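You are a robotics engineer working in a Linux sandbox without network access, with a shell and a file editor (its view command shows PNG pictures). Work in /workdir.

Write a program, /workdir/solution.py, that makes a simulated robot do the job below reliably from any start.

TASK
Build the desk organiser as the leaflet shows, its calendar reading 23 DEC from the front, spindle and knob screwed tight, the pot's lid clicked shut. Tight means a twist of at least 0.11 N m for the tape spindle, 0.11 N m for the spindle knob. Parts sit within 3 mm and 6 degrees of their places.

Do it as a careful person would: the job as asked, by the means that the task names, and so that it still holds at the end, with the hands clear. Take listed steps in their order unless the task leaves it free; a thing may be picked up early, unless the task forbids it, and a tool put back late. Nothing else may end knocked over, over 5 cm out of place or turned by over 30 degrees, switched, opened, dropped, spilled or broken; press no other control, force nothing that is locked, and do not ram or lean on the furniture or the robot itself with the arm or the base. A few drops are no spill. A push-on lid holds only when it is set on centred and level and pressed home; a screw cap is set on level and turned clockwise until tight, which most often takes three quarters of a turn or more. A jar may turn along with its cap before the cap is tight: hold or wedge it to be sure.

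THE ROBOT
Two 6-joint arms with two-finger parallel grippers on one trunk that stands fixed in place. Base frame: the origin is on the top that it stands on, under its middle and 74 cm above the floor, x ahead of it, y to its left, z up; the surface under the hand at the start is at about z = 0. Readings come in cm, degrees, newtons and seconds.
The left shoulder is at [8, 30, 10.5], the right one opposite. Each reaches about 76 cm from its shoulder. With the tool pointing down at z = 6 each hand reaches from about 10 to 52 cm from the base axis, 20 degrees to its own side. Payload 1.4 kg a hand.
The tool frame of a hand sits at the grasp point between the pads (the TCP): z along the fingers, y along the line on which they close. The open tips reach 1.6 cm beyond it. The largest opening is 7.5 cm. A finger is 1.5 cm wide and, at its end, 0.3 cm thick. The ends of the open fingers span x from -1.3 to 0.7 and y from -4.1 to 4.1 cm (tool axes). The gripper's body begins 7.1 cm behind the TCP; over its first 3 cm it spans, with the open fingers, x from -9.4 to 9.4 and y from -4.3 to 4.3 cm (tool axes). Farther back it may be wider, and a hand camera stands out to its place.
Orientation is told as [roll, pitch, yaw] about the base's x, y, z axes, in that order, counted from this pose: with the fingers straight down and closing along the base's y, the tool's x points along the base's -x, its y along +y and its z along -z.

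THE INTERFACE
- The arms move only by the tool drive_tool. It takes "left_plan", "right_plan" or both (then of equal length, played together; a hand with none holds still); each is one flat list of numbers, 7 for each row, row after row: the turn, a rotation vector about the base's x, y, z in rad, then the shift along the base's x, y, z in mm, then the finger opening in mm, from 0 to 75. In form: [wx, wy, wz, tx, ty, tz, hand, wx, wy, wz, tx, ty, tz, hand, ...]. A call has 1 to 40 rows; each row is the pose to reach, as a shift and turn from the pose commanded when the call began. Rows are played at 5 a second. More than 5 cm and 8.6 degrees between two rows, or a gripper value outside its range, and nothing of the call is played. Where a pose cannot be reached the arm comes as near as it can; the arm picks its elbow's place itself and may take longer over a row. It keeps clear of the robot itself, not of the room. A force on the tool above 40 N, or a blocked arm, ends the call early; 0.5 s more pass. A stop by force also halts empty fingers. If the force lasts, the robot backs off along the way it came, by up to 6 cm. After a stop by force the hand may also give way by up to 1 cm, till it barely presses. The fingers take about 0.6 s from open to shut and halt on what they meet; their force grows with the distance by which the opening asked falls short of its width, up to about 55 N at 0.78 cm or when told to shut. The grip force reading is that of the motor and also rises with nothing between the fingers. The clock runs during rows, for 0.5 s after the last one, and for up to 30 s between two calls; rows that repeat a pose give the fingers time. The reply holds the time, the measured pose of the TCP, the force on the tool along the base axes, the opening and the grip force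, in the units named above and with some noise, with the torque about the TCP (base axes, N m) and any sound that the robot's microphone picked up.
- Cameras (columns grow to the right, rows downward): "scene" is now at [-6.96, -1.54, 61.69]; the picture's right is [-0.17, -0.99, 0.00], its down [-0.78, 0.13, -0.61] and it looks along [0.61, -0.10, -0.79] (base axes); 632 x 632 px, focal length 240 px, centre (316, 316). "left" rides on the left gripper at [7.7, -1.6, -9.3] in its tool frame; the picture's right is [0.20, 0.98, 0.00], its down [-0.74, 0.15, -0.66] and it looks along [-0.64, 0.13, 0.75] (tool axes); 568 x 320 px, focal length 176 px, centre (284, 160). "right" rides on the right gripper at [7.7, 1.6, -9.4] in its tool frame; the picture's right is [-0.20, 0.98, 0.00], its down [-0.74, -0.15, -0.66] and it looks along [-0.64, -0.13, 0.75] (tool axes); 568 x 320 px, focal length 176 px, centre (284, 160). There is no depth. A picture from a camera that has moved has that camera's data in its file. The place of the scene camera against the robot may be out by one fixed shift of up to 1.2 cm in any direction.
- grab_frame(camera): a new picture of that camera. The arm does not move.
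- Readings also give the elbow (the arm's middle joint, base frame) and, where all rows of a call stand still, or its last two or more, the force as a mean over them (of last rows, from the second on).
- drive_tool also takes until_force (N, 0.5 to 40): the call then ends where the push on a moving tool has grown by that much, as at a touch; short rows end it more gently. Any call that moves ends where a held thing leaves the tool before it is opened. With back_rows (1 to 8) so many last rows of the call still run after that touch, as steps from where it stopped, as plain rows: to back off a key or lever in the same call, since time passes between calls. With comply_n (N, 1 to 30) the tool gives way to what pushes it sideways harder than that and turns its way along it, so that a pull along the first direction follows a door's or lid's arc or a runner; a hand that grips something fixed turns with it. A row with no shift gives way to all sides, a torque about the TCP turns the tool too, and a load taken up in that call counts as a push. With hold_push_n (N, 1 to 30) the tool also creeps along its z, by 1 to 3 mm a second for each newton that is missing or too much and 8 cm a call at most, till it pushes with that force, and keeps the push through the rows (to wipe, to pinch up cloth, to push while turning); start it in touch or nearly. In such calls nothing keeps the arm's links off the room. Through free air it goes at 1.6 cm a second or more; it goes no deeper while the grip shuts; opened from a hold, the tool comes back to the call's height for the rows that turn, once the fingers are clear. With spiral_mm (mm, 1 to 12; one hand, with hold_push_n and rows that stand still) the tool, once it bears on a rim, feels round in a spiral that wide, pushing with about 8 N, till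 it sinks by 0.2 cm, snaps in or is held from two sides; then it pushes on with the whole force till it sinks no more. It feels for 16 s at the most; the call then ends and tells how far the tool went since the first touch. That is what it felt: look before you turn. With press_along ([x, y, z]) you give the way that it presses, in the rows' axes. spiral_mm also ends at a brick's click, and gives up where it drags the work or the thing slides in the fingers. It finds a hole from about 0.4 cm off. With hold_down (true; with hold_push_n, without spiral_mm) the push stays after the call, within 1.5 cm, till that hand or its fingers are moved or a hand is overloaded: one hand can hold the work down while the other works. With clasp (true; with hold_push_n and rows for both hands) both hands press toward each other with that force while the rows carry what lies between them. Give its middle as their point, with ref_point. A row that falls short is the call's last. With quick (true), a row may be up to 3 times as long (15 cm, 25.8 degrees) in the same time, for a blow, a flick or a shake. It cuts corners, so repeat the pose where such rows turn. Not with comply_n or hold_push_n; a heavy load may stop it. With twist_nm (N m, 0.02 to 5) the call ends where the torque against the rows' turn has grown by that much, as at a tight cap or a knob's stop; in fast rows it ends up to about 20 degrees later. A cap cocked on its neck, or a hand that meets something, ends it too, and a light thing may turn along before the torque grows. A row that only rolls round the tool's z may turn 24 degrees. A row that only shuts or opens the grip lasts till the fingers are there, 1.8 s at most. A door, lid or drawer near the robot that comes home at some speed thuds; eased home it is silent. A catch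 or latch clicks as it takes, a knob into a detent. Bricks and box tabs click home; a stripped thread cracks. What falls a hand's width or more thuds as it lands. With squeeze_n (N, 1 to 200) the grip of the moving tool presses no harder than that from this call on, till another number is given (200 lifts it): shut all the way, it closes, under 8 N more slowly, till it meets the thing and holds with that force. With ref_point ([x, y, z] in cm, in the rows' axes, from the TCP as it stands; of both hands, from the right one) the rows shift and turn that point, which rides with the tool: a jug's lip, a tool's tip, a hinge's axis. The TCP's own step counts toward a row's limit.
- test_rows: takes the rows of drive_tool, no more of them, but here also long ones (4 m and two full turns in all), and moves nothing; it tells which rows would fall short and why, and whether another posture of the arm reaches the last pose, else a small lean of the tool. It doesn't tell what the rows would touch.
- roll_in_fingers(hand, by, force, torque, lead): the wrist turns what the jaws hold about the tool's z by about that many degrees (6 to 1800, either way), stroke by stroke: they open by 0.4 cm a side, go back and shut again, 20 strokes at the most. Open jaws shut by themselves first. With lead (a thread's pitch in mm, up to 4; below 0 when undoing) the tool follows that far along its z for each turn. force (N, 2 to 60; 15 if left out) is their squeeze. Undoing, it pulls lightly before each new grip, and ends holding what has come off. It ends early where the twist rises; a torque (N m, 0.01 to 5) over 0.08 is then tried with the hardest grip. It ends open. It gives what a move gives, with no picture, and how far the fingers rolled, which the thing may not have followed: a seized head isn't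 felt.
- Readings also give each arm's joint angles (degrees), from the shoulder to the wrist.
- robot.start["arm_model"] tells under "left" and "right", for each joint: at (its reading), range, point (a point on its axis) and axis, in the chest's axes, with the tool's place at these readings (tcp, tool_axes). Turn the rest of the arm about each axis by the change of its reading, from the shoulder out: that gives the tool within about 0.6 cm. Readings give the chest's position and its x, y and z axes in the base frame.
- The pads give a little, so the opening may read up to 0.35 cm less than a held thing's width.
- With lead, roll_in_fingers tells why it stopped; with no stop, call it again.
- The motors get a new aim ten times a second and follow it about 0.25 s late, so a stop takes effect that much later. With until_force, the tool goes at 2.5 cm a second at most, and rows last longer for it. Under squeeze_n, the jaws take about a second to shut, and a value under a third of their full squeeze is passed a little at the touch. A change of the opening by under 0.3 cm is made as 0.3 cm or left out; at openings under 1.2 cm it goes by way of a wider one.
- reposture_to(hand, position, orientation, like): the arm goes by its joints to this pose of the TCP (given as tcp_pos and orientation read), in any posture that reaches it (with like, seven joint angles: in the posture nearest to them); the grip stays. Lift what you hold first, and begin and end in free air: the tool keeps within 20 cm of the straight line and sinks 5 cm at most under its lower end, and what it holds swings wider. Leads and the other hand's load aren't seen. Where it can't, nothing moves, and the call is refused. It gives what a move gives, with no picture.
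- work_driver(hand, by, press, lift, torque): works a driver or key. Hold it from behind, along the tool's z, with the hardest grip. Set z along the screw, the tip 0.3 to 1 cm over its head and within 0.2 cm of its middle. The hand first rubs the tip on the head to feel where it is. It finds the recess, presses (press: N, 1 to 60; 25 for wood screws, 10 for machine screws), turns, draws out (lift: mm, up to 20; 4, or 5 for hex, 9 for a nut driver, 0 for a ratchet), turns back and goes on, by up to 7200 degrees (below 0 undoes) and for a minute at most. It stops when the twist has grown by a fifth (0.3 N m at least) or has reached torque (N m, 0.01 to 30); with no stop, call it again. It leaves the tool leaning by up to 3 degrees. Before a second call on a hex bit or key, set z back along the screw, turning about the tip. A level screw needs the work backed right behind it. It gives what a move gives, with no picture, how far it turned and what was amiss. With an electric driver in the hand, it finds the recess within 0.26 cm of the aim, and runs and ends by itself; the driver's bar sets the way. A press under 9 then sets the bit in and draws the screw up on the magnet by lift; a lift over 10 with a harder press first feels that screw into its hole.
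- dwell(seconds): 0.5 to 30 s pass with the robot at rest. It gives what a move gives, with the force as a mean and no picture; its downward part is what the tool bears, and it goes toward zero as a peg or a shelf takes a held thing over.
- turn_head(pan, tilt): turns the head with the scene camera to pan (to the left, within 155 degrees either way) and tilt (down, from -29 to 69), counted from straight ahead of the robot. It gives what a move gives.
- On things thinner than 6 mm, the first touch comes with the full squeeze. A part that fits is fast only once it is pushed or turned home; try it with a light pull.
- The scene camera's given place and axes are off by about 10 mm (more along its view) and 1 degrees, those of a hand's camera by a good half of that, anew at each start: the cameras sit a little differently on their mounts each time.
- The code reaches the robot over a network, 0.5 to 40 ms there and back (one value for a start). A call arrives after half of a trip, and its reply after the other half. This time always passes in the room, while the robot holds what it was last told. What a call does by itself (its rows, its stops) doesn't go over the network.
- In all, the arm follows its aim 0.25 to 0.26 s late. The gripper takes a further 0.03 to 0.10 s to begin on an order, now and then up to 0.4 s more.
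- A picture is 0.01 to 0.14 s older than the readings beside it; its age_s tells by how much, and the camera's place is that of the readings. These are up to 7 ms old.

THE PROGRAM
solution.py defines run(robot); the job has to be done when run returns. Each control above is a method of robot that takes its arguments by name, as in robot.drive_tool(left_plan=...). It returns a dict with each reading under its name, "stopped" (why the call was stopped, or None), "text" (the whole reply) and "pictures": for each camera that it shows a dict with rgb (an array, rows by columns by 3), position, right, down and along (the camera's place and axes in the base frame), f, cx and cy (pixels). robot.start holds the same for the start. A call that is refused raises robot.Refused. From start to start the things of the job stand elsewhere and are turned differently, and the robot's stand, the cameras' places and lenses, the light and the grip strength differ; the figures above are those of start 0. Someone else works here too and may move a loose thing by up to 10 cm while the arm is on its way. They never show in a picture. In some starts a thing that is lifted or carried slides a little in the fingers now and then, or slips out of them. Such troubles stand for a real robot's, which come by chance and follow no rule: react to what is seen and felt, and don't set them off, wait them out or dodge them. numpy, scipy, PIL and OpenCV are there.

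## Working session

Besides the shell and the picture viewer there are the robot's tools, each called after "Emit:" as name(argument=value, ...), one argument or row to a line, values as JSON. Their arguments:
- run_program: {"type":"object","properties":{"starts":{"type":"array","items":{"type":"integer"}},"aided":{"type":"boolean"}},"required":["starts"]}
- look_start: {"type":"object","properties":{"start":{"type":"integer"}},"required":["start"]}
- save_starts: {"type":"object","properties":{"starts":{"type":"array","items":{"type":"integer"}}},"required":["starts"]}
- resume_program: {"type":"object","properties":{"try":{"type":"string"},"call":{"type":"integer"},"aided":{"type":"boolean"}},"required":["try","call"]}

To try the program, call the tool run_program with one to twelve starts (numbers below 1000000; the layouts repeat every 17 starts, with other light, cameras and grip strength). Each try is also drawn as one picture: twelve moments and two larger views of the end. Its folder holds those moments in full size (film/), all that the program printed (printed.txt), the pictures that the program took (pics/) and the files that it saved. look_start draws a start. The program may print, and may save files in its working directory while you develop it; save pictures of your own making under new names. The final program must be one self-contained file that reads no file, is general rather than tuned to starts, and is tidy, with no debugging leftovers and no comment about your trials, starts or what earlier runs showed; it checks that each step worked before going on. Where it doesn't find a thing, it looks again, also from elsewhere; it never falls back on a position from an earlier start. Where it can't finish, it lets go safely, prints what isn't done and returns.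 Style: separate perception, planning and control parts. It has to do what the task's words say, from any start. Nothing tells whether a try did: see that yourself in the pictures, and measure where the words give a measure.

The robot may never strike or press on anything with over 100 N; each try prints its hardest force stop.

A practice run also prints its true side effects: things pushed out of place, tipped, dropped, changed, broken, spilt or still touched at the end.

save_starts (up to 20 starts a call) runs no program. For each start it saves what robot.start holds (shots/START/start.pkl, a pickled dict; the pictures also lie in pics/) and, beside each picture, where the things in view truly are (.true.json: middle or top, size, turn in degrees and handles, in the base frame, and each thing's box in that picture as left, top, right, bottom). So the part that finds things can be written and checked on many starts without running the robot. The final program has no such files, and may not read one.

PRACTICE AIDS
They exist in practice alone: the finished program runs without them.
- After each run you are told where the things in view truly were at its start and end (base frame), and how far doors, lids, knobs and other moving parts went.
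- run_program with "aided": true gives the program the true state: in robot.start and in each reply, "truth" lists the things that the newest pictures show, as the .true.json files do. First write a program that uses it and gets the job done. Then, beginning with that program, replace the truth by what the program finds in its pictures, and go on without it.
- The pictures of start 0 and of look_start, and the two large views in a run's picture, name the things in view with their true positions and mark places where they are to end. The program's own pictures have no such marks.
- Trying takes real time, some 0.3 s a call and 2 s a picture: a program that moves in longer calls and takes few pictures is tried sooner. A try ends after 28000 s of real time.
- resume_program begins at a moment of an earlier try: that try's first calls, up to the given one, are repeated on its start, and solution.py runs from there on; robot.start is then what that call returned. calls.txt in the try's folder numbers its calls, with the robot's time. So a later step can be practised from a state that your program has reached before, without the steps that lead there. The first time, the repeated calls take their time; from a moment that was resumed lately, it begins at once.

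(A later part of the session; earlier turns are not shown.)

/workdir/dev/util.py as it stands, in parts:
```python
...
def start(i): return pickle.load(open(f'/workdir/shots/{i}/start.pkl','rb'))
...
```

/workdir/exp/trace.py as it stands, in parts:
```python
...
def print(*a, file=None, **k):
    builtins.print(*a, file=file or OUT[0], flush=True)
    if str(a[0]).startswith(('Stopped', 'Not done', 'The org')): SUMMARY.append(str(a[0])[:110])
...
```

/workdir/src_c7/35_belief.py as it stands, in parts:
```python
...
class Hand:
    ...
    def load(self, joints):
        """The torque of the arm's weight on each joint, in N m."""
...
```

Emit:
run_program(
  starts=[39,37,58,44,87,93,96,97,98,100,101,99],
)

```text
start 39: the program ran to its end; ended at 1059 s after 452 calls; force stops 0; side effects: none; picture: runs/023_start39/film.png
truly, at the start (base frame, cm): organiser base middle [31.0, -16.0, 1.5], turned -83.0 degrees; letter divider middle [32.7, 32.7, 2.9], turned -88.0 degrees; letter divider middle [21.5, 32.4, 3.7], turned -88.0 degrees; letter divider middle [38.3, 32.9, 4.4], turned -88.0 degrees; letter divider middle [27.1, 32.6, 5.2], turned -88.0 degrees; pencil cup middle [21.2, -55.0, 5.3], turned -9.0 degrees; pencil cup middle [39.4, -52.0, 4.6], turned 158.0 degrees; pencil cup middle [37.6, -38.8, 3.8], turned 108.0 degrees; date cube middle [36.6, 25.1, 3.4], turned 96.0 degrees; date cube middle [29.8, 19.6, 3.4], turned 2.0 degrees; month bar middle [22.3, 19.4, 3.1], turned -88.0 degrees; clip pot middle [28.3, -38.9, 2.4], turned 90.0 degrees; tape roll middle [20.4, -65.8, 0.8], turned -42.0 degrees; tape roll middle [20.1, -48.3, 1.6], turned 178.0 degrees; tape roll middle [38.9, -65.1, 0.8], turned 131.0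 degrees; clip pot lid middle [28.3, -45.1, 2.1], turned 90.0 degrees
truly, at the end (base frame, cm): organiser base middle [30.9, -16.5, 1.5], turned -84.0 degrees; letter divider middle [24.9, -6.6, 3.3], turned 96.0 degrees; letter divider middle [28.1, -6.2, 4.1], turned 96.0 degrees; letter divider middle [31.3, -5.9, 4.8], turned 96.0 degrees; letter divider middle [34.5, -5.5, 5.6], turned 96.0 degrees; pencil cup middle [34.5, -14.5, 5.9], turned -85.0 degrees; pencil cup middle [35.2, -20.7, 5.2], turned 5.0 degrees; pencil cup middle [35.8, -26.9, 4.4], turned -57.0 degrees; date cube middle [28.8, -13.8, 3.3], turned -84.0 degrees; date cube middle [29.2, -17.9, 3.3], turned -84.0 degrees; month bar middle [25.4, -16.2, 2.2], turned -84.0 degrees; clip pot middle [28.1, -23.4, 3.0], turned -92.0 degrees; tape roll middle [28.6, -29.4, 2.8], turned 164.0 degrees; tape roll middle [28.7, -29.3, 4.3], turned 174.0 degrees; tape roll middle [28.7, -29.4, 5.8], turned -104.0 degrees; clip pot lid middle [28.1, -23.4, 5.3], turned -152.0 degrees
calls 452 t 1058 rubs 2; The organiser is built.

start 37: the program ran to its end; ended at 1334 s after 599 calls; force stops 0; side effects: none; picture: runs/023_start37/film.png
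truly, at the start (base frame, cm): organiser base middle [30.3, -16.2, 1.5], turned -93.0 degrees; letter divider middle [34.3, 32.0, 2.9], turned -90.0 degrees; letter divider middle [23.1, 32.0, 3.7], turned -90.0 degrees; letter divider middle [39.9, 32.0, 4.4], turned -90.0 degrees; letter divider middle [28.7, 32.0, 5.2], turned -90.0 degrees; pencil cup middle [48.3, -54.4, 2.4], turned -91.0 degrees; pencil cup middle [27.2, -66.8, 3.8], turned -57.0 degrees; pencil cup middle [38.5, -40.8, 3.8], turned 87.0 degrees; date cube middle [46.6, 20.1, 1.8], turned 124.0 degrees; date cube middle [31.0, 19.0, 3.4], turned 0.0 degrees; month bar middle [23.5, 19.0, 3.1], turned -90.0 degrees; clip pot middle [30.8, -39.1, 2.4], turned 87.0 degrees; tape roll middle [22.0, -55.9, 1.6], turned 87.0 degrees; tape roll middle [21.0, -39.5, 1.6], turned -94.0 degrees; tape roll middle [42.2, -58.3, 1.3], turned -104.0 degrees; clip pot lid middle [30.4, -45.3, 2.1], turned 87.0 degrees
truly, at the end (base frame, cm): organiser base middle [30.2, -16.8, 1.5], turned -94.0 degrees; letter divider middle [26.0, -5.9, 3.3], turned -94.0 degrees; letter divider middle [29.2, -6.1, 4.1], turned 86.0 degrees; letter divider middle [32.4, -6.4, 4.8], turned 86.0 degrees; letter divider middle [35.6, -6.6, 5.6], turned 86.0 degrees; pencil cup middle [34.1, -15.5, 5.9], turned -178.0 degrees; pencil cup middle [33.7, -21.6, 5.2], turned -161.0 degrees; pencil cup middle [33.3, -27.8, 4.4], turned -87.0 degrees; date cube middle [28.6, -13.8, 3.3], turned -93.0 degrees; date cube middle [28.3, -17.8, 3.3], turned -93.0 degrees; month bar middle [24.8, -15.7, 2.2], turned -94.0 degrees; clip pot middle [26.2, -23.2, 3.0], turned -76.0 degrees; tape roll middle [25.8, -29.1, 2.8],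 turned -147.0 degrees; tape roll middle [25.8, -29.1, 4.3], turned -57.0 degrees; tape roll middle [25.9, -29.1, 5.8], turned 162.0 degrees; clip pot lid middle [26.2, -23.2, 5.3], turned 163.0 degrees
calls 599 t 1333 rubs 8; 260 yellow divider has slid in fingers; The organiser is built.

start 58: the program ran to its end; ended at 1172 s after 502 calls; force stops 0; side effects: none; picture: runs/023_start58/film.png
truly, at the start (base frame, cm): organiser base middle [26.2, -15.9, 1.5], turned -96.0 degrees; letter divider middle [29.3, 32.0, 2.9], turned -90.0 degrees; letter divider middle [18.1, 32.0, 3.7], turned -90.0 degrees; letter divider middle [34.9, 32.0, 4.4], turned -90.0 degrees; letter divider middle [23.7, 32.0, 5.2], turned -90.0 degrees; pencil cup middle [32.4, -48.0, 5.3], turned 90.0 degrees; pencil cup middle [32.5, -40.0, 3.8], turned 90.0 degrees; date cube middle [42.6, 25.0, 1.8], turned 57.0 degrees; date cube middle [26.0, 19.0, 3.4], turned 0.0 degrees; month bar middle [18.5, 19.0, 3.1], turned -90.0 degrees; clip pot middle [24.7, -38.7, 2.4], turned 90.0 degrees; tape roll middle [19.1, -65.7, 0.8], turned -166.0 degrees; tape roll middle [29.1, -65.8, 0.8], turned 123.0 degrees; tape roll middle [16.0, -46.6, 1.6], turned -177.0 degrees; clip pot lid middle [24.6, -44.9, 2.1], turned 90.0 degrees; tape spindle middle [24.6, -51.1, 3.8], turned 90.0 degrees
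truly, at the end (base frame, cm): organiser base middle [26.0, -16.4, 1.5], turned -98.0 degrees; letter divider middle [22.7, -5.3, 3.3], turned 83.0 degrees; letter divider middle [25.8, -5.7, 4.1], turned -97.0 degrees; letter divider middle [29.0, -6.3, 4.8], turned 82.0 degrees; letter divider middle [32.2, -6.6, 5.6], turned 82.0 degrees; pencil cup middle [30.0, -15.4, 5.9], turned 94.0 degrees; pencil cup middle [29.2, -21.5, 5.2], turned -45.0 degrees; pencil cup middle [28.3, -27.8, 4.4], turned 153.0 degrees; date cube middle [24.7, -13.4, 3.3], turned -98.0 degrees; date cube middle [24.1, -17.4, 3.3], turned -98.0 degrees; month bar middle [20.7, -14.9, 2.2], turned -98.0 degrees; clip pot middle [21.6, -22.5, 3.0], turned 93.0 degrees; tape roll middle [20.9, -28.4, 2.8], turned -3.0 degrees; tape roll middle [20.8, -28.4, 4.3], turned 66.0 degrees; tape roll middle [20.9, -28.5, 5.8], turned -83.0 degrees; clip pot lid middle [21.6, -22.5, 5.3], turned -108.0 degrees
calls 502 t 1171 rubs 2; 333 something has moved; The organiser is built.

start 44: the program ran to its end; ended at 1246 s after 542 calls; force stops 0; side effects: none; picture: runs/023_start44/film.png
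truly, at the start (base frame, cm): organiser base middle [28.5, -18.0, 1.5], turned -90.0 degrees; letter divider middle [32.8, 32.0, 2.9], turned -91.0 degrees; letter divider middle [21.6, 32.2, 3.7], turned -91.0 degrees; letter divider middle [38.4, 31.9, 4.4], turned -91.0 degrees; letter divider middle [27.2, 32.1, 5.2], turned -91.0 degrees; pencil cup middle [39.6, -46.8, 5.3], turned -74.0 degrees; pencil cup middle [45.6, -57.8, 4.1], turned 78.0 degrees; pencil cup middle [44.1, -39.0, 3.6], turned 146.0 degrees; date cube middle [39.6, -9.2, 1.8], turned -112.0 degrees; date cube middle [29.2, 19.1, 3.4], turned -1.0 degrees; month bar middle [21.7, 19.2, 3.1], turned -91.0 degrees; clip pot middle [31.5, -39.2, 2.4], turned 90.0 degrees; tape roll middle [45.0, -65.6, 0.8], turned -147.0 degrees; tape roll middle [23.7, -40.5, 1.6], turned 90.0 degrees; tape roll middle [24.7, -57.8, 1.6], turned 17.0 degrees; clip pot lid middle [31.5, -45.4, 2.1], turned 90.0 degrees
truly, at the end (base frame, cm): organiser base middle [28.2, -18.7, 1.5], turned -91.0 degrees; letter divider middle [23.6, -8.1, 3.3], turned 89.0 degrees; letter divider middle [26.8, -8.1, 4.1], turned 89.0 degrees; letter divider middle [30.0, -8.2, 4.8], turned 89.0 degrees; letter divider middle [33.2, -8.3, 5.6], turned 89.0 degrees; pencil cup middle [32.1, -17.2, 5.9], turned -27.0 degrees; pencil cup middle [31.9, -23.5, 5.2], turned 136.0 degrees; pencil cup middle [31.8, -29.7, 4.4], turned -125.0 degrees; date cube middle [26.5, -15.8, 3.3], turned -91.0 degrees; date cube middle [26.4, -19.8, 3.3], turned -91.0 degrees; month bar middle [22.8, -17.8, 2.2], turned -91.0 degrees; clip pot middle [24.5, -25.2, 3.0], turned -92.0 degrees; tape roll middle [24.4, -31.2, 2.8],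 turned -77.0 degrees; tape roll middle [24.4, -31.2, 4.3], turned 179.0 degrees; tape roll middle [24.4, -31.1, 5.8], turned -63.0 degrees; clip pot lid middle [24.5, -25.2, 5.3], turned -120.0 degrees
calls 542 t 1245 rubs 12; 297 yellow divider has slid in fingers; The organiser is built.

start 87: the program ran to its end; ended at 1142 s after 497 calls; force stops 0; side effects: none; picture: runs/023_start87/film.png
truly, at the start (base frame, cm): organiser base middle [29.1, -16.0, 1.5], turned -92.0 degrees; letter divider middle [34.3, 31.9, 2.9], turned -94.0 degrees; letter divider middle [23.1, 32.7, 3.7], turned -94.0 degrees; letter divider middle [39.9, 31.5, 4.4], turned -94.0 degrees; letter divider middle [28.7, 32.3, 5.2], turned -94.0 degrees; pencil cup middle [42.6, -48.9, 5.3], turned -136.0 degrees; pencil cup middle [25.1, -55.4, 4.6], turned -170.0 degrees; pencil cup middle [42.3, -37.3, 3.8], turned 160.0 degrees; date cube middle [48.6, 34.5, 1.8], turned 27.0 degrees; date cube middle [30.0, 19.2, 3.4], turned -4.0 degrees; month bar middle [22.5, 19.8, 3.1], turned -94.0 degrees; clip pot middle [31.5, -39.2, 2.4], turned 90.0 degrees; tape roll middle [22.3, -66.0, 0.8], turned -159.0 degrees; tape roll middle [23.7, -40.5, 1.6], turned 90.0 degrees; tape roll middle [23.7, -48.5, 1.6], turned 90.0 degrees; clip pot lid middle [31.5, -45.4, 2.1], turned 90.0 degrees
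truly, at the end (base frame, cm): organiser base middle [28.7, -16.5, 1.5], turned -93.0 degrees; letter divider middle [24.4, -5.7, 3.3], turned 87.0 degrees; letter divider middle [27.6, -5.9, 4.1], turned 87.0 degrees; letter divider middle [30.8, -6.1, 4.8], turned 87.0 degrees; letter divider middle [34.0, -6.2, 5.6], turned 87.0 degrees; pencil cup middle [32.6, -15.2, 5.9], turned 71.0 degrees; pencil cup middle [32.3, -21.4, 5.2], turned 58.0 degrees; pencil cup middle [31.9, -27.5, 4.4], turned -22.0 degrees; date cube middle [27.1, -13.6, 3.3], turned -93.0 degrees; date cube middle [26.8, -17.6, 3.3], turned -93.0 degrees; month bar middle [23.3, -15.4, 2.2], turned -93.0 degrees; clip pot middle [24.8, -22.9, 3.0], turned -93.0 degrees; tape roll middle [24.4, -28.8, 2.8], turned 18.0 degrees; tape roll middle [24.4, -28.9, 4.3], turned 171.0 degrees; tape roll middle [24.4, -28.9, 5.8], turned 7.0 degrees; clip pot lid middle [24.8, -22.9, 5.3], turned -152.0 degrees
calls 497 t 1141 rubs 7; The organiser is built.

start 93: the program ran to its end; ended at 1141 s after 494 calls; force stops 0; side effects: none; picture: runs/023_start93/film.png
truly, at the start (base frame, cm): organiser base middle [28.5, -16.2, 1.5], turned -92.0 degrees; letter divider middle [32.5, 33.0, 2.9], turned -88.0 degrees; letter divider middle [21.3, 32.6, 3.7], turned -88.0 degrees; letter divider middle [38.1, 33.1, 4.4], turned -88.0 degrees; letter divider middle [26.9, 32.8, 5.2], turned -88.0 degrees; pencil cup middle [39.9, -65.5, 4.5], turned 77.0 degrees; pencil cup middle [44.8, -55.5, 4.2], turned -169.0 degrees; pencil cup middle [41.9, -42.6, 3.8], turned -155.0 degrees; date cube middle [40.6, 15.3, 3.4], turned 74.0 degrees; date cube middle [29.6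, 19.9, 3.4], turned 2.0 degrees; month bar middle [22.1, 19.6, 3.1], turned -88.0 degrees; clip pot middle [31.5, -39.2, 2.4], turned 90.0 degrees; tape roll middle [22.6, -65.5, 0.8], turned 136.0 degrees; tape roll middle [25.2, -56.5, 1.6], turned 155.0 degrees; tape roll middle [21.3, -47.3, 1.6], turned 176.0 degrees; clip pot lid middle [31.5, -45.4, 2.1], turned 90.0 degrees
truly, at the end (base frame, cm): organiser base middle [27.9, -16.9, 1.5], turned -94.0 degrees; letter divider middle [23.8, -6.1, 3.3], turned 86.0 degrees; letter divider middle [27.0, -6.4, 4.1], turned 86.0 degrees; letter divider middle [30.1, -6.5, 4.8], turned 86.0 degrees; letter divider middle [33.3, -6.7, 5.6], turned 86.0 degrees; pencil cup middle [31.7, -15.7, 5.9], turned 27.0 degrees; pencil cup middle [31.4, -21.8, 5.2], turned -112.0 degrees; pencil cup middle [31.0, -28.0, 4.4], turned -139.0 degrees; date cube middle [26.3, -14.0, 3.3], turned -94.0 degrees; date cube middle [26.0, -18.0, 3.3], turned -93.0 degrees; month bar middle [22.5, -15.8, 2.2], turned -94.0 degrees; clip pot middle [23.9, -23.3, 3.0], turned 86.0 degrees; tape roll middle [23.5, -29.3, 2.8], turned 103.0 degrees; tape roll middle [23.5, -29.4, 4.3], turned -159.0 degrees; tape roll middle [23.5, -29.3, 5.8], turned -88.0 degrees; clip pot lid middle [23.9, -23.3, 5.3], turned 156.0 degrees
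calls 494 t 1140 rubs 6; 425 something has moved; 433 teal cup has slid in fingers; The organiser is built.

start 96: the program ran to its end; ended at 1158 s after 502 calls; force stops 0; side effects: none; picture: runs/023_start96/film.png
truly, at the start (base frame, cm): organiser base middle [29.3, -17.6, 1.5], turned -95.0 degrees; letter divider middle [34.3, 32.9, 2.9], turned -90.0 degrees; letter divider middle [23.1, 32.8, 3.7], turned -90.0 degrees; letter divider middle [39.9, 32.9, 4.4], turned -90.0 degrees; letter divider middle [28.7, 32.9, 5.2], turned -90.0 degrees; pencil cup middle [31.9, -65.6, 4.5], turned -12.0 degrees; pencil cup middle [40.7, -66.1, 3.8], turned 72.0 degrees; pencil cup middle [39.3, -40.5, 3.8], turned 90.0 degrees; date cube middle [16.9, 15.5, 1.8], turned 8.0 degrees; date cube middle [31.1, 19.9, 3.4], turned 0.0 degrees; month bar middle [23.6, 19.8, 3.1], turned -90.0 degrees; clip pot middle [31.5, -39.2, 2.4], turned 90.0 degrees; tape roll middle [24.1, -61.9, 1.3], turned 136.0 degrees; tape roll middle [38.7, -47.3, 1.6], turned -64.0 degrees; tape roll middle [23.7, -48.5, 1.6], turned 90.0 degrees; clip pot lid middle [31.5, -45.4, 2.1], turned 90.0 degrees
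truly, at the end (base frame, cm): organiser base middle [29.0, -18.0, 1.5], turned -97.0 degrees; letter divider middle [25.4, -7.0, 3.3], turned -97.0 degrees; letter divider middle [28.6, -7.4, 4.1], turned 84.0 degrees; letter divider middle [31.8, -7.7, 4.8], turned 83.0 degrees; letter divider middle [35.0, -8.1, 5.6], turned 83.0 degrees; pencil cup middle [33.0, -16.9, 5.9], turned -148.0 degrees; pencil cup middle [32.3, -23.2, 5.2], turned -144.0 degrees; pencil cup middle [31.6, -29.2, 4.4], turned 105.0 degrees; date cube middle [27.6, -15.0, 3.3], turned -97.0 degrees; date cube middle [27.1, -18.9, 3.3], turned -97.0 degrees; month bar middle [23.7, -16.6, 2.2], turned -97.0 degrees; clip pot middle [24.6, -24.2, 3.0], turned -75.0 degrees; tape roll middle [24.1, -30.1, 2.8], turned -124.0 degrees; tape roll middle [24.1, -30.1, 4.3], turned 61.0 degrees; tape roll middle [24.1, -30.1, 5.8], turned 154.0 degrees; clip pot lid middle [24.6, -24.2, 5.3], turned -177.0 degrees
calls 502 t 1158 rubs 8; 466 orange cup has slid in fingers; The organiser is built.

start 97: the program ran to its end; ended at 1044 s after 458 calls; force stops 0; side effects: none; picture: runs/023_start97/film.png
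truly, at the start (base frame, cm): organiser base middle [29.2, -16.5, 1.5], turned -90.0 degrees; letter divider middle [34.7, 31.7, 2.9], turned -95.0 degrees; letter divider middle [23.6, 32.7, 3.7], turned -95.0 degrees; letter divider middle [40.3, 31.1, 4.4], turned -95.0 degrees; letter divider middle [29.2, 32.2, 5.2], turned -95.0 degrees; pencil cup middle [39.3, -48.5, 5.3], turned 90.0 degrees; pencil cup middle [42.9, -65.8, 3.8], turned 152.0 degrees; pencil cup middle [45.2, -40.7, 3.4], turned 117.0 degrees; date cube middle [15.4, 6.5, 1.8], turned -177.0 degrees; date cube middle [30.3, 19.0, 3.4], turned -5.0 degrees; month bar middle [22.8, 19.7, 3.1], turned -95.0 degrees; clip pot middle [31.5, -39.2, 2.4], turned 90.0 degrees; tape roll middle [21.0, -62.2, 1.3], turned -76.0 degrees; tape roll middle [23.0, -38.0, 1.6], turned 67.0 degrees; tape roll middle [23.7, -48.5, 1.6], turned 90.0 degrees; clip pot lid middle [31.5, -45.4, 2.1], turned 90.0 degrees
truly, at the end (base frame, cm): organiser base middle [28.8, -17.0, 1.5], turned -91.0 degrees; letter divider middle [24.2, -6.4, 3.3], turned 89.0 degrees; letter divider middle [27.4, -6.4, 4.1], turned 89.0 degrees; letter divider middle [30.6, -6.5, 4.8], turned 89.0 degrees; letter divider middle [33.8, -6.5, 5.6], turned 89.0 degrees; pencil cup middle [32.7, -15.5, 5.9], turned -52.0 degrees; pencil cup middle [32.6, -21.7, 5.2], turned -139.0 degrees; pencil cup middle [32.5, -28.0, 4.4], turned -153.0 degrees; date cube middle [27.1, -14.1, 3.3], turned -91.0 degrees; date cube middle [27.0, -18.1, 3.3], turned -91.0 degrees; month bar middle [23.4, -16.0, 2.2], turned -91.0 degrees; clip pot middle [25.2, -23.5, 3.0], turned -92.0 degrees; tape roll middle [25.1, -29.4, 2.8], turned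 13.0 degrees; tape roll middle [25.1, -29.4, 4.3], turned 167.0 degrees; tape roll middle [25.0, -29.4, 5.8], turned 79.0 degrees; clip pot lid middle [25.2, -23.5, 5.3], turned -113.0 degrees
calls 458 t 1043 rubs 2; 239 yellow divider has slid in fingers; 267 white divider has slid in fingers; The organiser is built.

start 98: the program ran to its end; ended at 1194 s after 526 calls; force stops 0; side effects: none; picture: runs/023_start98/film.png
truly, at the start (base frame, cm): organiser base middle [29.1, -17.6, 1.5], turned -89.0 degrees; letter divider middle [32.7, 32.2, 2.9], turned -89.0 degrees; letter divider middle [21.5, 32.1, 3.7], turned -89.0 degrees; letter divider middle [38.3, 32.2, 4.4], turned -89.0 degrees; letter divider middle [27.1, 32.1, 5.2], turned -89.0 degrees; pencil cup middle [39.3, -48.5, 5.3], turned 90.0 degrees; pencil cup middle [44.0, -64.7, 3.8], turned 62.0 degrees; pencil cup middle [35.1, -65.7, 3.0], turned 148.0 degrees; date cube middle [46.7, 33.7, 1.8], turned 35.0 degrees; date cube middle [29.5, 19.2, 3.4], turned 1.0 degrees; month bar middle [22.0, 19.1, 3.1], turned -89.0 degrees; clip pot middle [31.5, -39.2, 2.4], turned 90.0 degrees; tape roll middle [26.4, -66.5, 0.8], turned 11.0 degrees; tape roll middle [23.7, -40.5, 1.6], turned 90.0 degrees; tape roll middle [37.8, -41.8, 1.6], turned 74.0 degrees; clip pot lid middle [31.5, -45.4, 2.1], turned 90.0 degrees
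truly, at the end (base frame, cm): organiser base middle [28.8, -18.0, 1.5], turned -90.0 degrees; letter divider middle [24.1, -7.5, 3.3], turned -90.0 degrees; letter divider middle [27.3, -7.4, 4.1], turned 90.0 degrees; letter divider middle [30.4, -7.5, 4.8], turned 90.0 degrees; letter divider middle [33.7, -7.5, 5.6], turned -91.0 degrees; pencil cup middle [32.6, -16.4, 5.9], turned 149.0 degrees; pencil cup middle [32.6, -22.7, 5.2], turned 151.0 degrees; pencil cup middle [32.6, -28.8, 4.4], turned -143.0 degrees; date cube middle [27.0, -15.1, 3.3], turned -89.0 degrees; date cube middle [27.0, -19.1, 3.3], turned -90.0 degrees; month bar middle [23.4, -17.2, 2.2], turned -90.0 degrees; clip pot middle [25.2, -24.5, 3.0], turned 111.0 degrees; tape roll middle [25.1, -30.5, 2.8], turned 170.0 degrees; tape roll middle [25.1, -30.5, 4.3], turned 119.0 degrees; tape roll middle [25.1, -30.6, 5.8], turned -67.0 degrees; clip pot lid middle [25.2, -24.5, 5.3], turned -151.0 degrees
calls 526 t 1193 rubs 5; 454 orange cup was not made out; 463 orange cup was not made out; The organiser is built.

start 100: the program ran to its end; ended at 1169 s after 505 calls; force stops 0; side effects: none; picture: runs/023_start100/film.png
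truly, at the start (base frame, cm): organiser base middle [28.6, -15.9, 1.5], turned -90.0 degrees; letter divider middle [34.3, 31.9, 2.9], turned -92.0 degrees; letter divider middle [23.1, 32.3, 3.7], turned -92.0 degrees; letter divider middle [39.9, 31.7, 4.4], turned -92.0 degrees; letter divider middle [28.7, 32.1, 5.2], turned -92.0 degrees; pencil cup middle [42.8, -43.6, 5.3], turned -114.0 degrees; pencil cup middle [42.4, -65.9, 3.8], turned -9.0 degrees; pencil cup middle [23.5, -64.3, 3.0], turned -92.0 degrees; date cube middle [38.3, 21.7, 3.4], turned -2.0 degrees; date cube middle [30.6, 19.0, 3.4], turned -2.0 degrees; month bar middle [23.1, 19.3, 3.1], turned -92.0 degrees; clip pot middle [31.2, -38.3, 2.4], turned 94.0 degrees; tape roll middle [23.3, -54.4, 1.6], turned -154.0 degrees; tape roll middle [21.2, -37.9, 1.6], turned 68.0 degrees; tape roll middle [20.3, -46.2, 1.6], turned -158.0 degrees; clip pot lid middle [31.6, -44.5, 2.1], turned 94.0 degrees
truly, at the end (base frame, cm): organiser base middle [28.6, -16.5, 1.5], turned -90.0 degrees; letter divider middle [23.8, -6.0, 3.3], turned 91.0 degrees; letter divider middle [27.0, -6.0, 4.1], turned 90.0 degrees; letter divider middle [30.1, -6.0, 4.8], turned 90.0 degrees; letter divider middle [33.4, -6.0, 5.6], turned 90.0 degrees; pencil cup middle [32.5, -15.0, 5.9], turned 96.0 degrees; pencil cup middle [32.5, -21.2, 5.2], turned 64.0 degrees; pencil cup middle [32.5, -27.5, 4.4], turned 169.0 degrees; date cube middle [26.8, -13.7, 3.3], turned -90.0 degrees; date cube middle [26.8, -17.7, 3.3], turned -90.0 degrees; month bar middle [23.2, -15.7, 2.2], turned -90.0 degrees; clip pot middle [25.0, -23.2, 3.0], turned -85.0 degrees; tape roll middle [25.0, -29.1, 2.8], turned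 -123.0 degrees; tape roll middle [25.1, -29.1, 4.3], turned 88.0 degrees; tape roll middle [25.0, -29.2, 5.8], turned 72.0 degrees; clip pot lid middle [25.0, -23.2, 5.3], turned -176.0 degrees
calls 505 t 1169 rubs 2; 147 blue roll has slid in fingers; 463 arm fell short; 464 arm fell short; The organiser is built.

start 101: the program ran to its end; ended at 1051 s after 454 calls; force stops 0; side effects: none; picture: runs/023_start101/film.png
truly, at the start (base frame, cm): organiser base middle [30.8, -15.4, 1.5], turned -94.0 degrees; letter divider middle [34.3, 32.0, 2.9], turned -90.0 degrees; letter divider middle [23.1, 32.0, 3.7], turned -90.0 degrees; letter divider middle [39.9, 32.0, 4.4], turned -90.0 degrees; letter divider middle [28.7, 32.0, 5.2], turned -90.0 degrees; pencil cup middle [40.7, -57.7, 5.3], turned -130.0 degrees; pencil cup middle [29.8, -66.0, 3.8], turned 105.0 degrees; pencil cup middle [45.4, -48.1, 3.4], turned 32.0 degrees; date cube middle [37.7, 24.1, 3.4], turned 6.0 degrees; date cube middle [31.0, 19.0, 3.4], turned 0.0 degrees; month bar middle [23.5, 19.0, 3.1], turned -90.0 degrees; clip pot middle [30.8, -38.7, 2.4], turned 92.0 degrees; tape roll middle [23.7, -56.3, 1.6], turned 92.0 degrees; tape roll middle [23.0, -40.4, 1.6], turned 92.0 degrees; tape roll middle [20.3, -47.3, 1.6], turned -122.0 degrees; clip pot lid middle [31.0, -44.9, 2.1], turned 92.0 degrees
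truly, at the end (base frame, cm): organiser base middle [30.4, -16.3, 1.5], turned -94.0 degrees; letter divider middle [26.4, -5.4, 3.3], turned -95.0 degrees; letter divider middle [29.6, -5.7, 4.1], turned 86.0 degrees; letter divider middle [32.8, -5.9, 4.8], turned 86.0 degrees; letter divider middle [36.0, -6.2, 5.6], turned 86.0 degrees; pencil cup middle [34.3, -15.1, 5.9], turned 84.0 degrees; pencil cup middle [33.8, -21.2, 5.2], turned -26.0 degrees; pencil cup middle [33.3, -27.5, 4.4], turned 107.0 degrees; date cube middle [28.9, -13.3, 3.3], turned -94.0 degrees; date cube middle [28.5, -17.4, 3.3], turned -94.0 degrees; month bar middle [25.0, -15.0, 2.2], turned -94.0 degrees; clip pot middle [26.3, -22.6, 3.0], turned -123.0 degrees; tape roll middle [25.8, -28.5, 2.8], turned 87.0 degrees; tape roll middle [25.8, -28.5, 4.3], turned 67.0 degrees; tape roll middle [25.8, -28.5, 5.8], turned -70.0 degrees; clip pot lid middle [26.3, -22.6, 5.3], turned 155.0 degrees
calls 454 t 1051 rubs 2; The organiser is built.

start 99: the program ran to its end; ended at 1233 s after 554 calls; force stops 0; side effects: none; picture: runs/023_start99/film.png
truly, at the start (base frame, cm): organiser base middle [30.5, -17.4, 1.5], turned -90.0 degrees; letter divider middle [34.3, 32.0, 2.9], turned -90.0 degrees; letter divider middle [23.1, 32.0, 3.7], turned -90.0 degrees; letter divider middle [39.9, 32.0, 4.4], turned -90.0 degrees; letter divider middle [28.7, 32.0, 5.2], turned -90.0 degrees; pencil cup middle [39.3, -48.5, 5.3], turned 90.0 degrees; pencil cup middle [40.3, -63.1, 4.2], turned 158.0 degrees; pencil cup middle [42.4, -36.8, 3.8], turned -95.0 degrees; date cube middle [16.0, 15.1, 1.8], turned 35.0 degrees; date cube middle [31.0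, 19.0, 3.4], turned 0.0 degrees; month bar middle [23.5, 19.0, 3.1], turned -90.0 degrees; clip pot middle [31.5, -39.2, 2.4], turned 90.0 degrees; tape roll middle [22.6, -66.3, 0.8], turned -32.0 degrees; tape roll middle [24.3, -38.8, 1.6], turned -53.0 degrees; tape roll middle [20.7, -50.1, 1.6], turned 61.0 degrees; clip pot lid middle [31.5, -45.4, 2.1], turned 90.0 degrees
truly, at the end (base frame, cm): organiser base middle [30.2, -18.0, 1.5], turned -91.0 degrees; letter divider middle [25.7, -7.4, 3.3], turned 89.0 degrees; letter divider middle [28.9, -7.4, 4.1], turned 89.0 degrees; letter divider middle [32.1, -7.6, 4.8], turned 89.0 degrees; letter divider middle [35.3, -7.6, 5.6], turned 89.0 degrees; pencil cup middle [34.1, -16.6, 5.9], turned 148.0 degrees; pencil cup middle [33.9, -22.8, 5.2], turned -65.0 degrees; pencil cup middle [33.7, -28.9, 4.4], turned 82.0 degrees; date cube middle [28.5, -15.1, 3.3], turned -91.0 degrees; date cube middle [28.4, -19.1, 3.3], turned -91.0 degrees; month bar middle [24.8, -17.1, 2.2], turned -91.0 degrees; clip pot middle [26.5, -24.5, 3.0], turned 87.0 degrees; tape roll middle [26.3, -30.4, 2.8], turned 57.0 degrees; tape roll middle [26.3, -30.4, 4.3], turned -65.0 degrees; tape roll middle [26.3, -30.4, 5.8], turned 118.0 degrees; clip pot lid middle [26.5, -24.5, 5.3], turned -134.0 degrees
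calls 554 t 1233 rubs 7; The organiser is built.
```

```bash
cd /workdir; for d in runs/023_start*; do echo $d $(grep -E "^  (turned|screwed)" $d/log.txt | awk '{ if ($1=="turned") {n++; if ($3=="False") s=s" "n":"int($2)} else {printf "%s | h=%s || ", s, $0; s=""; n=0} }' | sed 's/ \+/ /g; s/screwed//g'); done
```

```text
runs/023_start100 10:155 11:1 | h= True [ 0.02 -0.02 0.03] 0.11 || 10:127 11:11 | h= True [-0.01 -0.01 0.09] 0.09 ||
runs/023_start101 10:155 11:2 | h= True [ 0.02 -0.03 0.05] 0.18 || 10:155 11:6 | h= True [-0.02 -0.03 0.06] 0.25 ||
runs/023_start37 10:151 11:5 | h= True [ 0.01 -0.02 0.03] 0.22 || 10:149 11:6 | h= True [-0.03 -0.02 0.08] 0.13 ||
runs/023_start39 10:127 11:1 | h= True [ 0.02 -0.01 0.05] 0.14 || 10:130 11:5 | h= True [-0.02 -0.02 0.09] 0.23 ||
runs/023_start44 10:153 11:4 | h= True [ 0.02 -0.01 0.02] 0.08 || 10:108 11:4 | h= True [-0.01 -0.02 0.08] 0.24 ||
runs/023_start58 22:94 23:6 | h= True [ 0.02 -0.01 0.03] 0.18 || 10:143 11:1 | h= True [-0.01 -0.02 0.08] 0.17 ||
runs/023_start87 10:164 11:1 | h= True [ 0.02 -0.01 0.02] 0.1 || 10:120 11:4 | h= True [-0.01 -0.01 0.1 ] 0.12 ||
runs/023_start93 10:163 11:1 | h= True [ 0.01 -0.02 0.03] 0.15 || 10:142 11:4 | h= True [-0.03 -0.03 0.07] 0.09 ||
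runs/023_start96 10:162 11:2 | h= True [ 0.01 -0.01 0.01] 0.11 || 10:137 11:0 | h= True [-0.01 -0.04 0.08] 0.16 ||
runs/023_start97 10:156 11:2 | h= True [ 0.02 -0.02 0.03] 0.1 || 10:121 11:4 | h= True [-0.01 -0.02 0.09] 0.14 ||
runs/023_start98 10:158 11:6 | h= True [ 0. -0.02 0.04] 0.29 || 10:117 11:1 | h= True [-0.03 0.01 0.05] 0.28 ||
runs/023_start99 10:154 11:2 | h= True [ 0.02 -0.01 0.02] 0.14 || 10:109 11:0 | h= True [-0.02 0.02 0.1 ] 0.19 ||
```

```bash
cd /workdir; grep -B12 -A3 "screwed" runs/023_start99/log.txt | cut -c1-330; python3 - <<'E'
import pickle,glob,numpy as np
for d in sorted(glob.glob('/workdir/runs/023_start*')):
    L=pickle.load(open(d+'/log.pkl','rb')); out=[]
    for n,e in enumerate(L,1):
        if e[0]=='drive_tool' and e[1].get('twist_nm') and e[2]['stopped']:
            s='left' if 'left_plan' in e[1] else 'right'
            out.append('%.2f:%s'%(e[1]['twist_nm'],e[2][s+'_torque'][2]))
    print(d[-12:],out)
E
```

```text
  look 67 right 
  stroke True [0.02 0.   0.15] [ 28.84 -17.75   0.01] -90.72
  turned 234.94 True 105.18
  look 71 right 
  stroke True [0.02 0.   0.08] [ 28.8  -17.78   0.01] -90.96
   > 73 drive_tool {'twist_nm': 0.15} t 233.4 F [-0.6, 0.9, 0.4] grip 2.47 27.9 STOP ['stopped in row 22 (right hand): the torque grew by the amount asked; the commanded pose is now the measured one']
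  turned 154.46 False 30.0
  look 75 right 
  stroke True [ 0.02 -0.01  0.02] [ 28.73 -17.72   0.01] -90.79
   > 77 drive_tool {'twist_nm': 0.19} t 238.7 F [2.3, 0.0, 0.4] grip 2.47 27.8 STOP ['stopped in row 3 (right hand): the torque grew by the amount asked; the commanded pose is now the measured one']
  turned 2.65 False -21.26
  look 79 right 
  screwed True [ 0.02 -0.01  0.02] 0.14
MOVE call 79 cpu 9 pink roll right [ 20.7 -66.5   1.9] lean2 yaw-80 -> [ 25.  -30.3   3.9] lean0 yaw9 seat
  look 81 right 
  pick pink roll seen True [-0.02 -0.03 -0.01] [-0.48 -0.07 -0.02]
--
  look 182 right 
  stroke True [-0.02  0.01  0.18] [ 28.55 -18.22   0.01] -91.66
  turned 234.82 True 104.03
  look 186 right 
  stroke True [-0.02  0.01  0.11] [ 28.54 -18.24   0.01] -91.75
   > 188 drive_tool {'twist_nm': 0.15} t 520.2 F [-0.5, 0.4, 1.3] grip 3.26 30.3 STOP ['stopped in row 16 (right hand): the torque grew by the amount asked; the commanded pose is now the measured one']
  turned 109.05 False -7.95
  look 190 right 
  stroke True [-0.01  0.02  0.11] [ 28.54 -18.24   0.01] -91.84
   > 192 drive_tool {'twist_nm': 0.19} t 525.4 F [0.8, 0.4, 1.2] grip 3.24 29.6 STOP ['stopped in row 2 (right hand): the torque grew by the amount asked; the commanded pose is now the measured one']
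  turned 0.56 False -62.25
  look 194 right 
  screwed True [-0.02  0.02  0.1 ] 0.19
MOVE call 194 cpu 20 teal divider left [27.3 31.8  8.9] lean15 yaw90 -> [33.7 -7.9  9.3] lean15 yaw-92 seat
  look 197 left 
  pick teal divider seen True [ 0.   -0.05  0.  ] [ 0.04 -0.   -0.01]
023_start100 ['0.15:-0.1', '0.19:-0.1', '0.15:-0.16', '0.19:0.0']
023_start101 ['0.15:-0.08', '0.19:-0.18', '0.15:-0.14', '0.19:-0.03']
/023_start37 ['0.15:-0.14', '0.19:-0.08', '0.15:-0.12', '0.19:-0.03']
/023_start39 ['0.15:-0.13', '0.19:-0.12', '0.15:-0.05', '0.19:-0.17']
/023_start44 ['0.15:-0.07', '0.19:-0.04', '0.15:-0.13', '0.19:-0.15']
/023_start58 ['0.15:-0.06', '0.19:-0.1', '0.15:-0.12', '0.19:-0.05']
/023_start87 ['0.15:-0.09', '0.19:-0.07', '0.15:-0.1', '0.19:-0.12']
/023_start93 ['0.15:-0.15', '0.19:-0.12', '0.15:-0.16', '0.19:-0.16']
/023_start96 ['0.15:-0.14', '0.19:-0.13', '0.15:-0.02', '0.19:-0.08']
/023_start97 ['0.15:-0.03', '0.19:-0.17', '0.15:-0.02', '0.19:-0.04']
/023_start98 ['0.15:-0.11', '0.19:-0.09', '0.15:-0.11', '0.19:0.01']
/023_start99 ['0.15:-0.12', '0.19:-0.15', '0.15:-0.12', '0.19:0.02']
```

View /workdir/runs/023_start37/film.png

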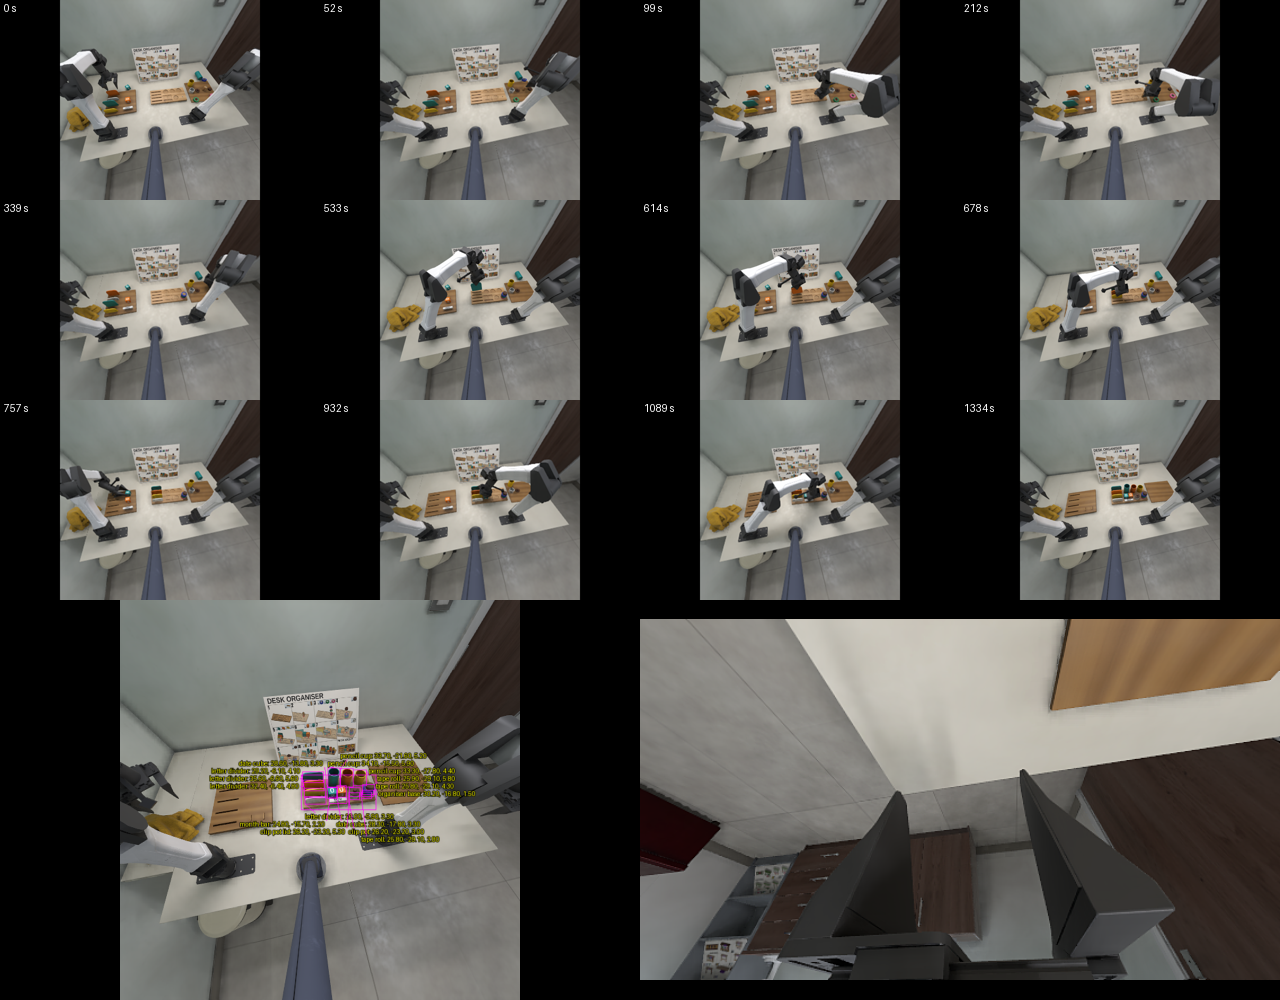

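```bash
cd /workdir; cat > solution.py <<'E'
import math
def run(robot):
    r0 = robot.start['right_joint angles'][-1]; out = []
    a = 0.35 * math.pi / 180
    for k in range(22):
        r = robot.drive_tool(right_plan=[0, 0, a, 0, 0, 0, 0] * 3)
        out.append('%.1f:%.1f:%.2f' % (0.35 * (k + 1), r['right_joint angles'][-1] - r0, r['right_torque'][2]))
    a = 3 * math.pi / 180
    for k in range(8):
        r = robot.drive_tool(right_plan=[0, 0, a, 0, 0, 0, 0] * 3)
        out.append('+3:%.1f:%.2f' % (r['right_joint angles'][-1] - r0, r['right_torque'][2]))
    print(' '.join(out))
E
sed -n 75,79p runs/023_start99/calls.txt | cut -c1-150
```

```text
75 236.2 s grab_frame
76 237.7 s drive_tool
77 238.7 s drive_tool
78 241.2 s drive_tool
79 241.2 s grab_frame
```

Emit:
resume_program(
  try="023_start99",
  call=192,
)

```text
start 99: the program ran to its end; ended at 559 s after 30 calls; force stops 0; side effects: og knob is still touched; picture: runs/024_start99/film.png
truly, at the start (base frame, cm): organiser base middle [30.5, -17.4, 1.5], turned -90.0 degrees; letter divider middle [34.3, 32.0, 2.9], turned -90.0 degrees; letter divider middle [23.1, 32.0, 3.7], turned -90.0 degrees; letter divider middle [39.9, 32.0, 4.4], turned -90.0 degrees; letter divider middle [28.7, 32.0, 5.2], turned -90.0 degrees; pencil cup middle [39.3, -48.5, 5.3], turned 90.0 degrees; pencil cup middle [40.3, -63.1, 4.2], turned 158.0 degrees; pencil cup middle [42.4, -36.8, 3.8], turned -95.0 degrees; date cube middle [16.0, 15.1, 1.8], turned 35.0 degrees; date cube middle [31.0, 19.0, 3.4], turned 0.0 degrees; month bar middle [23.5, 19.0, 3.1], turned -90.0 degrees; clip pot middle [31.5, -39.2, 2.4], turned 90.0 degrees; tape roll middle [22.6, -66.3, 0.8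], turned -32.0 degrees; tape roll middle [24.3, -38.8, 1.6], turned -53.0 degrees; tape roll middle [20.7, -50.1, 1.6], turned 61.0 degrees; clip pot lid middle [31.5, -45.4, 2.1], turned 90.0 degrees
truly, at the end (base frame, cm): organiser base middle [30.2, -18.0, 1.5], turned -91.0 degrees; letter divider middle [34.3, 32.0, 2.9], turned -90.0 degrees; letter divider middle [23.1, 32.0, 3.7], turned -90.0 degrees; letter divider middle [39.9, 32.0, 4.4], turned -90.0 degrees; letter divider middle [28.7, 32.0, 5.2], turned -90.0 degrees; pencil cup middle [39.3, -48.5, 5.3], turned 90.0 degrees; pencil cup middle [42.4, -36.8, 3.8], turned -95.0 degrees; date cube middle [16.0, 15.1, 1.8], turned 35.0 degrees; date cube middle [31.0, 19.0, 3.4], turned 0.0 degrees; month bar middle [23.5, 19.0, 3.1], turned -90.0 degrees; clip pot middle [31.5, -39.2, 2.4], turned 90.0 degrees; tape roll middle [26.3, -30.4, 2.8], turned 57.0 degrees; tape roll middle [26.3, -30.4, 4.3], turned -65.0 degrees; tape roll middle [26.3, -30.5, 5.8], turned 118.0 degrees; clip pot lid middle [31.5, -45.4, 2.1], turned 90.0 degrees; spindle knob middle [26.3, -30.5, 7.8], turned 56.0 degrees
0.3:-0.1:-0.01 0.7:-0.1:0.00 1.0:-0.4:-0.03 1.4:-0.7:-0.03 1.8:-1.1:-0.14 2.1:-1.2:-0.04 2.4:-1.4:-0.04 2.8:-1.6:-0.11 3.1:-1.7:-0.12 3.5:-1.8:-0.16 3.8:-2.6:-0.23 4.2:-2.6:-0.21 4.5:-3.4:-0.03 4.9:-3.5:-0.10 5.2:-3.5:-0.18 5.6:-3.5:-0.17 5.9:-3.8:-0.21 6.3:-3.9:-0.18 6.6:-4.8:-0.17 7.0:-4.8:-0.21 7.3:-5.1:-0.26 7.7:-5.5:-0.20 +3:-8.4:-0.26 +3:-11.8:-0.10 +3:-14.5:-0.17 +3:-17.5:-0.24 +3:-20.6:-0.19 +3:-24.1:-0.16 +3:-26.8:-0.16 +3:-30.1:-0.07
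```

```bash
cd /workdir; cat > solution.py <<'E'
import math, numpy as np
def run(robot):
    out = []
    def turn(deg, n, hand):
        a = deg * math.pi / 180
        return robot.drive_tool(right_plan=[x for k in range(1, n + 1) for x in [0, 0, a * k / n, 0, 0, 0, hand]] + [0, 0, a, 0, 0, 0, hand] * 3)
    def sweep(count, deg, hand):
        r0 = turn(0, 1, hand)['right_joint angles'][-1]; T = []
        for k in range(count):
            r = turn(deg, 1, hand); T.append(r['right_torque'][2])
            out.append('%.0f:%.2f' % (deg * (k + 1), r['right_torque'][2]))
        out.append('\n')
    sweep(7, 4, 0)
    turn(0, 1, 48); turn(-150, 20, 48); sweep(5, 4, 48); turn(0, 1, 0); sweep(26, 5, 0)
    print(' '.join(out))
E
```

```text
(no output)
```

Emit:
resume_program(
  try="023_start99",
  call=192,
)

```text
start 99: the program ran to its end; ended at 588 s after 44 calls; force stops 0; side effects: og knob is still touched; picture: runs/025_start99/film.png
truly, at the start (base frame, cm): organiser base middle [30.5, -17.4, 1.5], turned -90.0 degrees; letter divider middle [34.3, 32.0, 2.9], turned -90.0 degrees; letter divider middle [23.1, 32.0, 3.7], turned -90.0 degrees; letter divider middle [39.9, 32.0, 4.4], turned -90.0 degrees; letter divider middle [28.7, 32.0, 5.2], turned -90.0 degrees; pencil cup middle [39.3, -48.5, 5.3], turned 90.0 degrees; pencil cup middle [40.3, -63.1, 4.2], turned 158.0 degrees; pencil cup middle [42.4, -36.8, 3.8], turned -95.0 degrees; date cube middle [16.0, 15.1, 1.8], turned 35.0 degrees; date cube middle [31.0, 19.0, 3.4], turned 0.0 degrees; month bar middle [23.5, 19.0, 3.1], turned -90.0 degrees; clip pot middle [31.5, -39.2, 2.4], turned 90.0 degrees; tape roll middle [22.6, -66.3, 0.8], turned -32.0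 degrees; tape roll middle [24.3, -38.8, 1.6], turned -53.0 degrees; tape roll middle [20.7, -50.1, 1.6], turned 61.0 degrees; clip pot lid middle [31.5, -45.4, 2.1], turned 90.0 degrees
truly, at the end (base frame, cm): organiser base middle [30.3, -18.0, 1.5], turned -91.0 degrees; letter divider middle [34.3, 32.0, 2.9], turned -90.0 degrees; letter divider middle [23.1, 32.0, 3.7], turned -90.0 degrees; letter divider middle [39.9, 32.0, 4.4], turned -90.0 degrees; letter divider middle [28.7, 32.0, 5.2], turned -90.0 degrees; pencil cup middle [39.3, -48.5, 5.3], turned 90.0 degrees; pencil cup middle [42.4, -36.8, 3.8], turned -95.0 degrees; date cube middle [16.0, 15.1, 1.8], turned 35.0 degrees; date cube middle [31.0, 19.0, 3.4], turned 0.0 degrees; month bar middle [23.5, 19.0, 3.1], turned -90.0 degrees; clip pot middle [31.5, -39.2, 2.4], turned 90.0 degrees; tape roll middle [26.4, -30.4, 2.8], turned 57.0 degrees; tape roll middle [26.3, -30.5, 4.3], turned -65.0 degrees; tape roll middle [26.4, -30.5, 5.8], turned 118.0 degrees; clip pot lid middle [31.5, -45.4, 2.1], turned 90.0 degrees; spindle knob middle [26.4, -30.5, 7.9], turned -175.0 degrees
4:-0.12 8:-0.20 12:-0.18 16:-0.24 20:-0.17 24:-0.13 28:-0.16 
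 4:-0.05 8:0.00 12:0.00 16:0.00 20:-0.05 
 5:-0.07 10:-0.03 15:-0.07 20:-0.07 25:-0.02 30:-0.07 35:-0.05 40:-0.03 45:-0.03 50:-0.02 55:-0.06 60:-0.05 65:-0.05 70:-0.04 75:-0.09 80:-0.02 85:-0.01 90:-0.05 95:-0.02 100:-0.03 105:-0.04 110:-0.04 115:-0.04 120:-0.04 125:-0.02 130:-0.07
```

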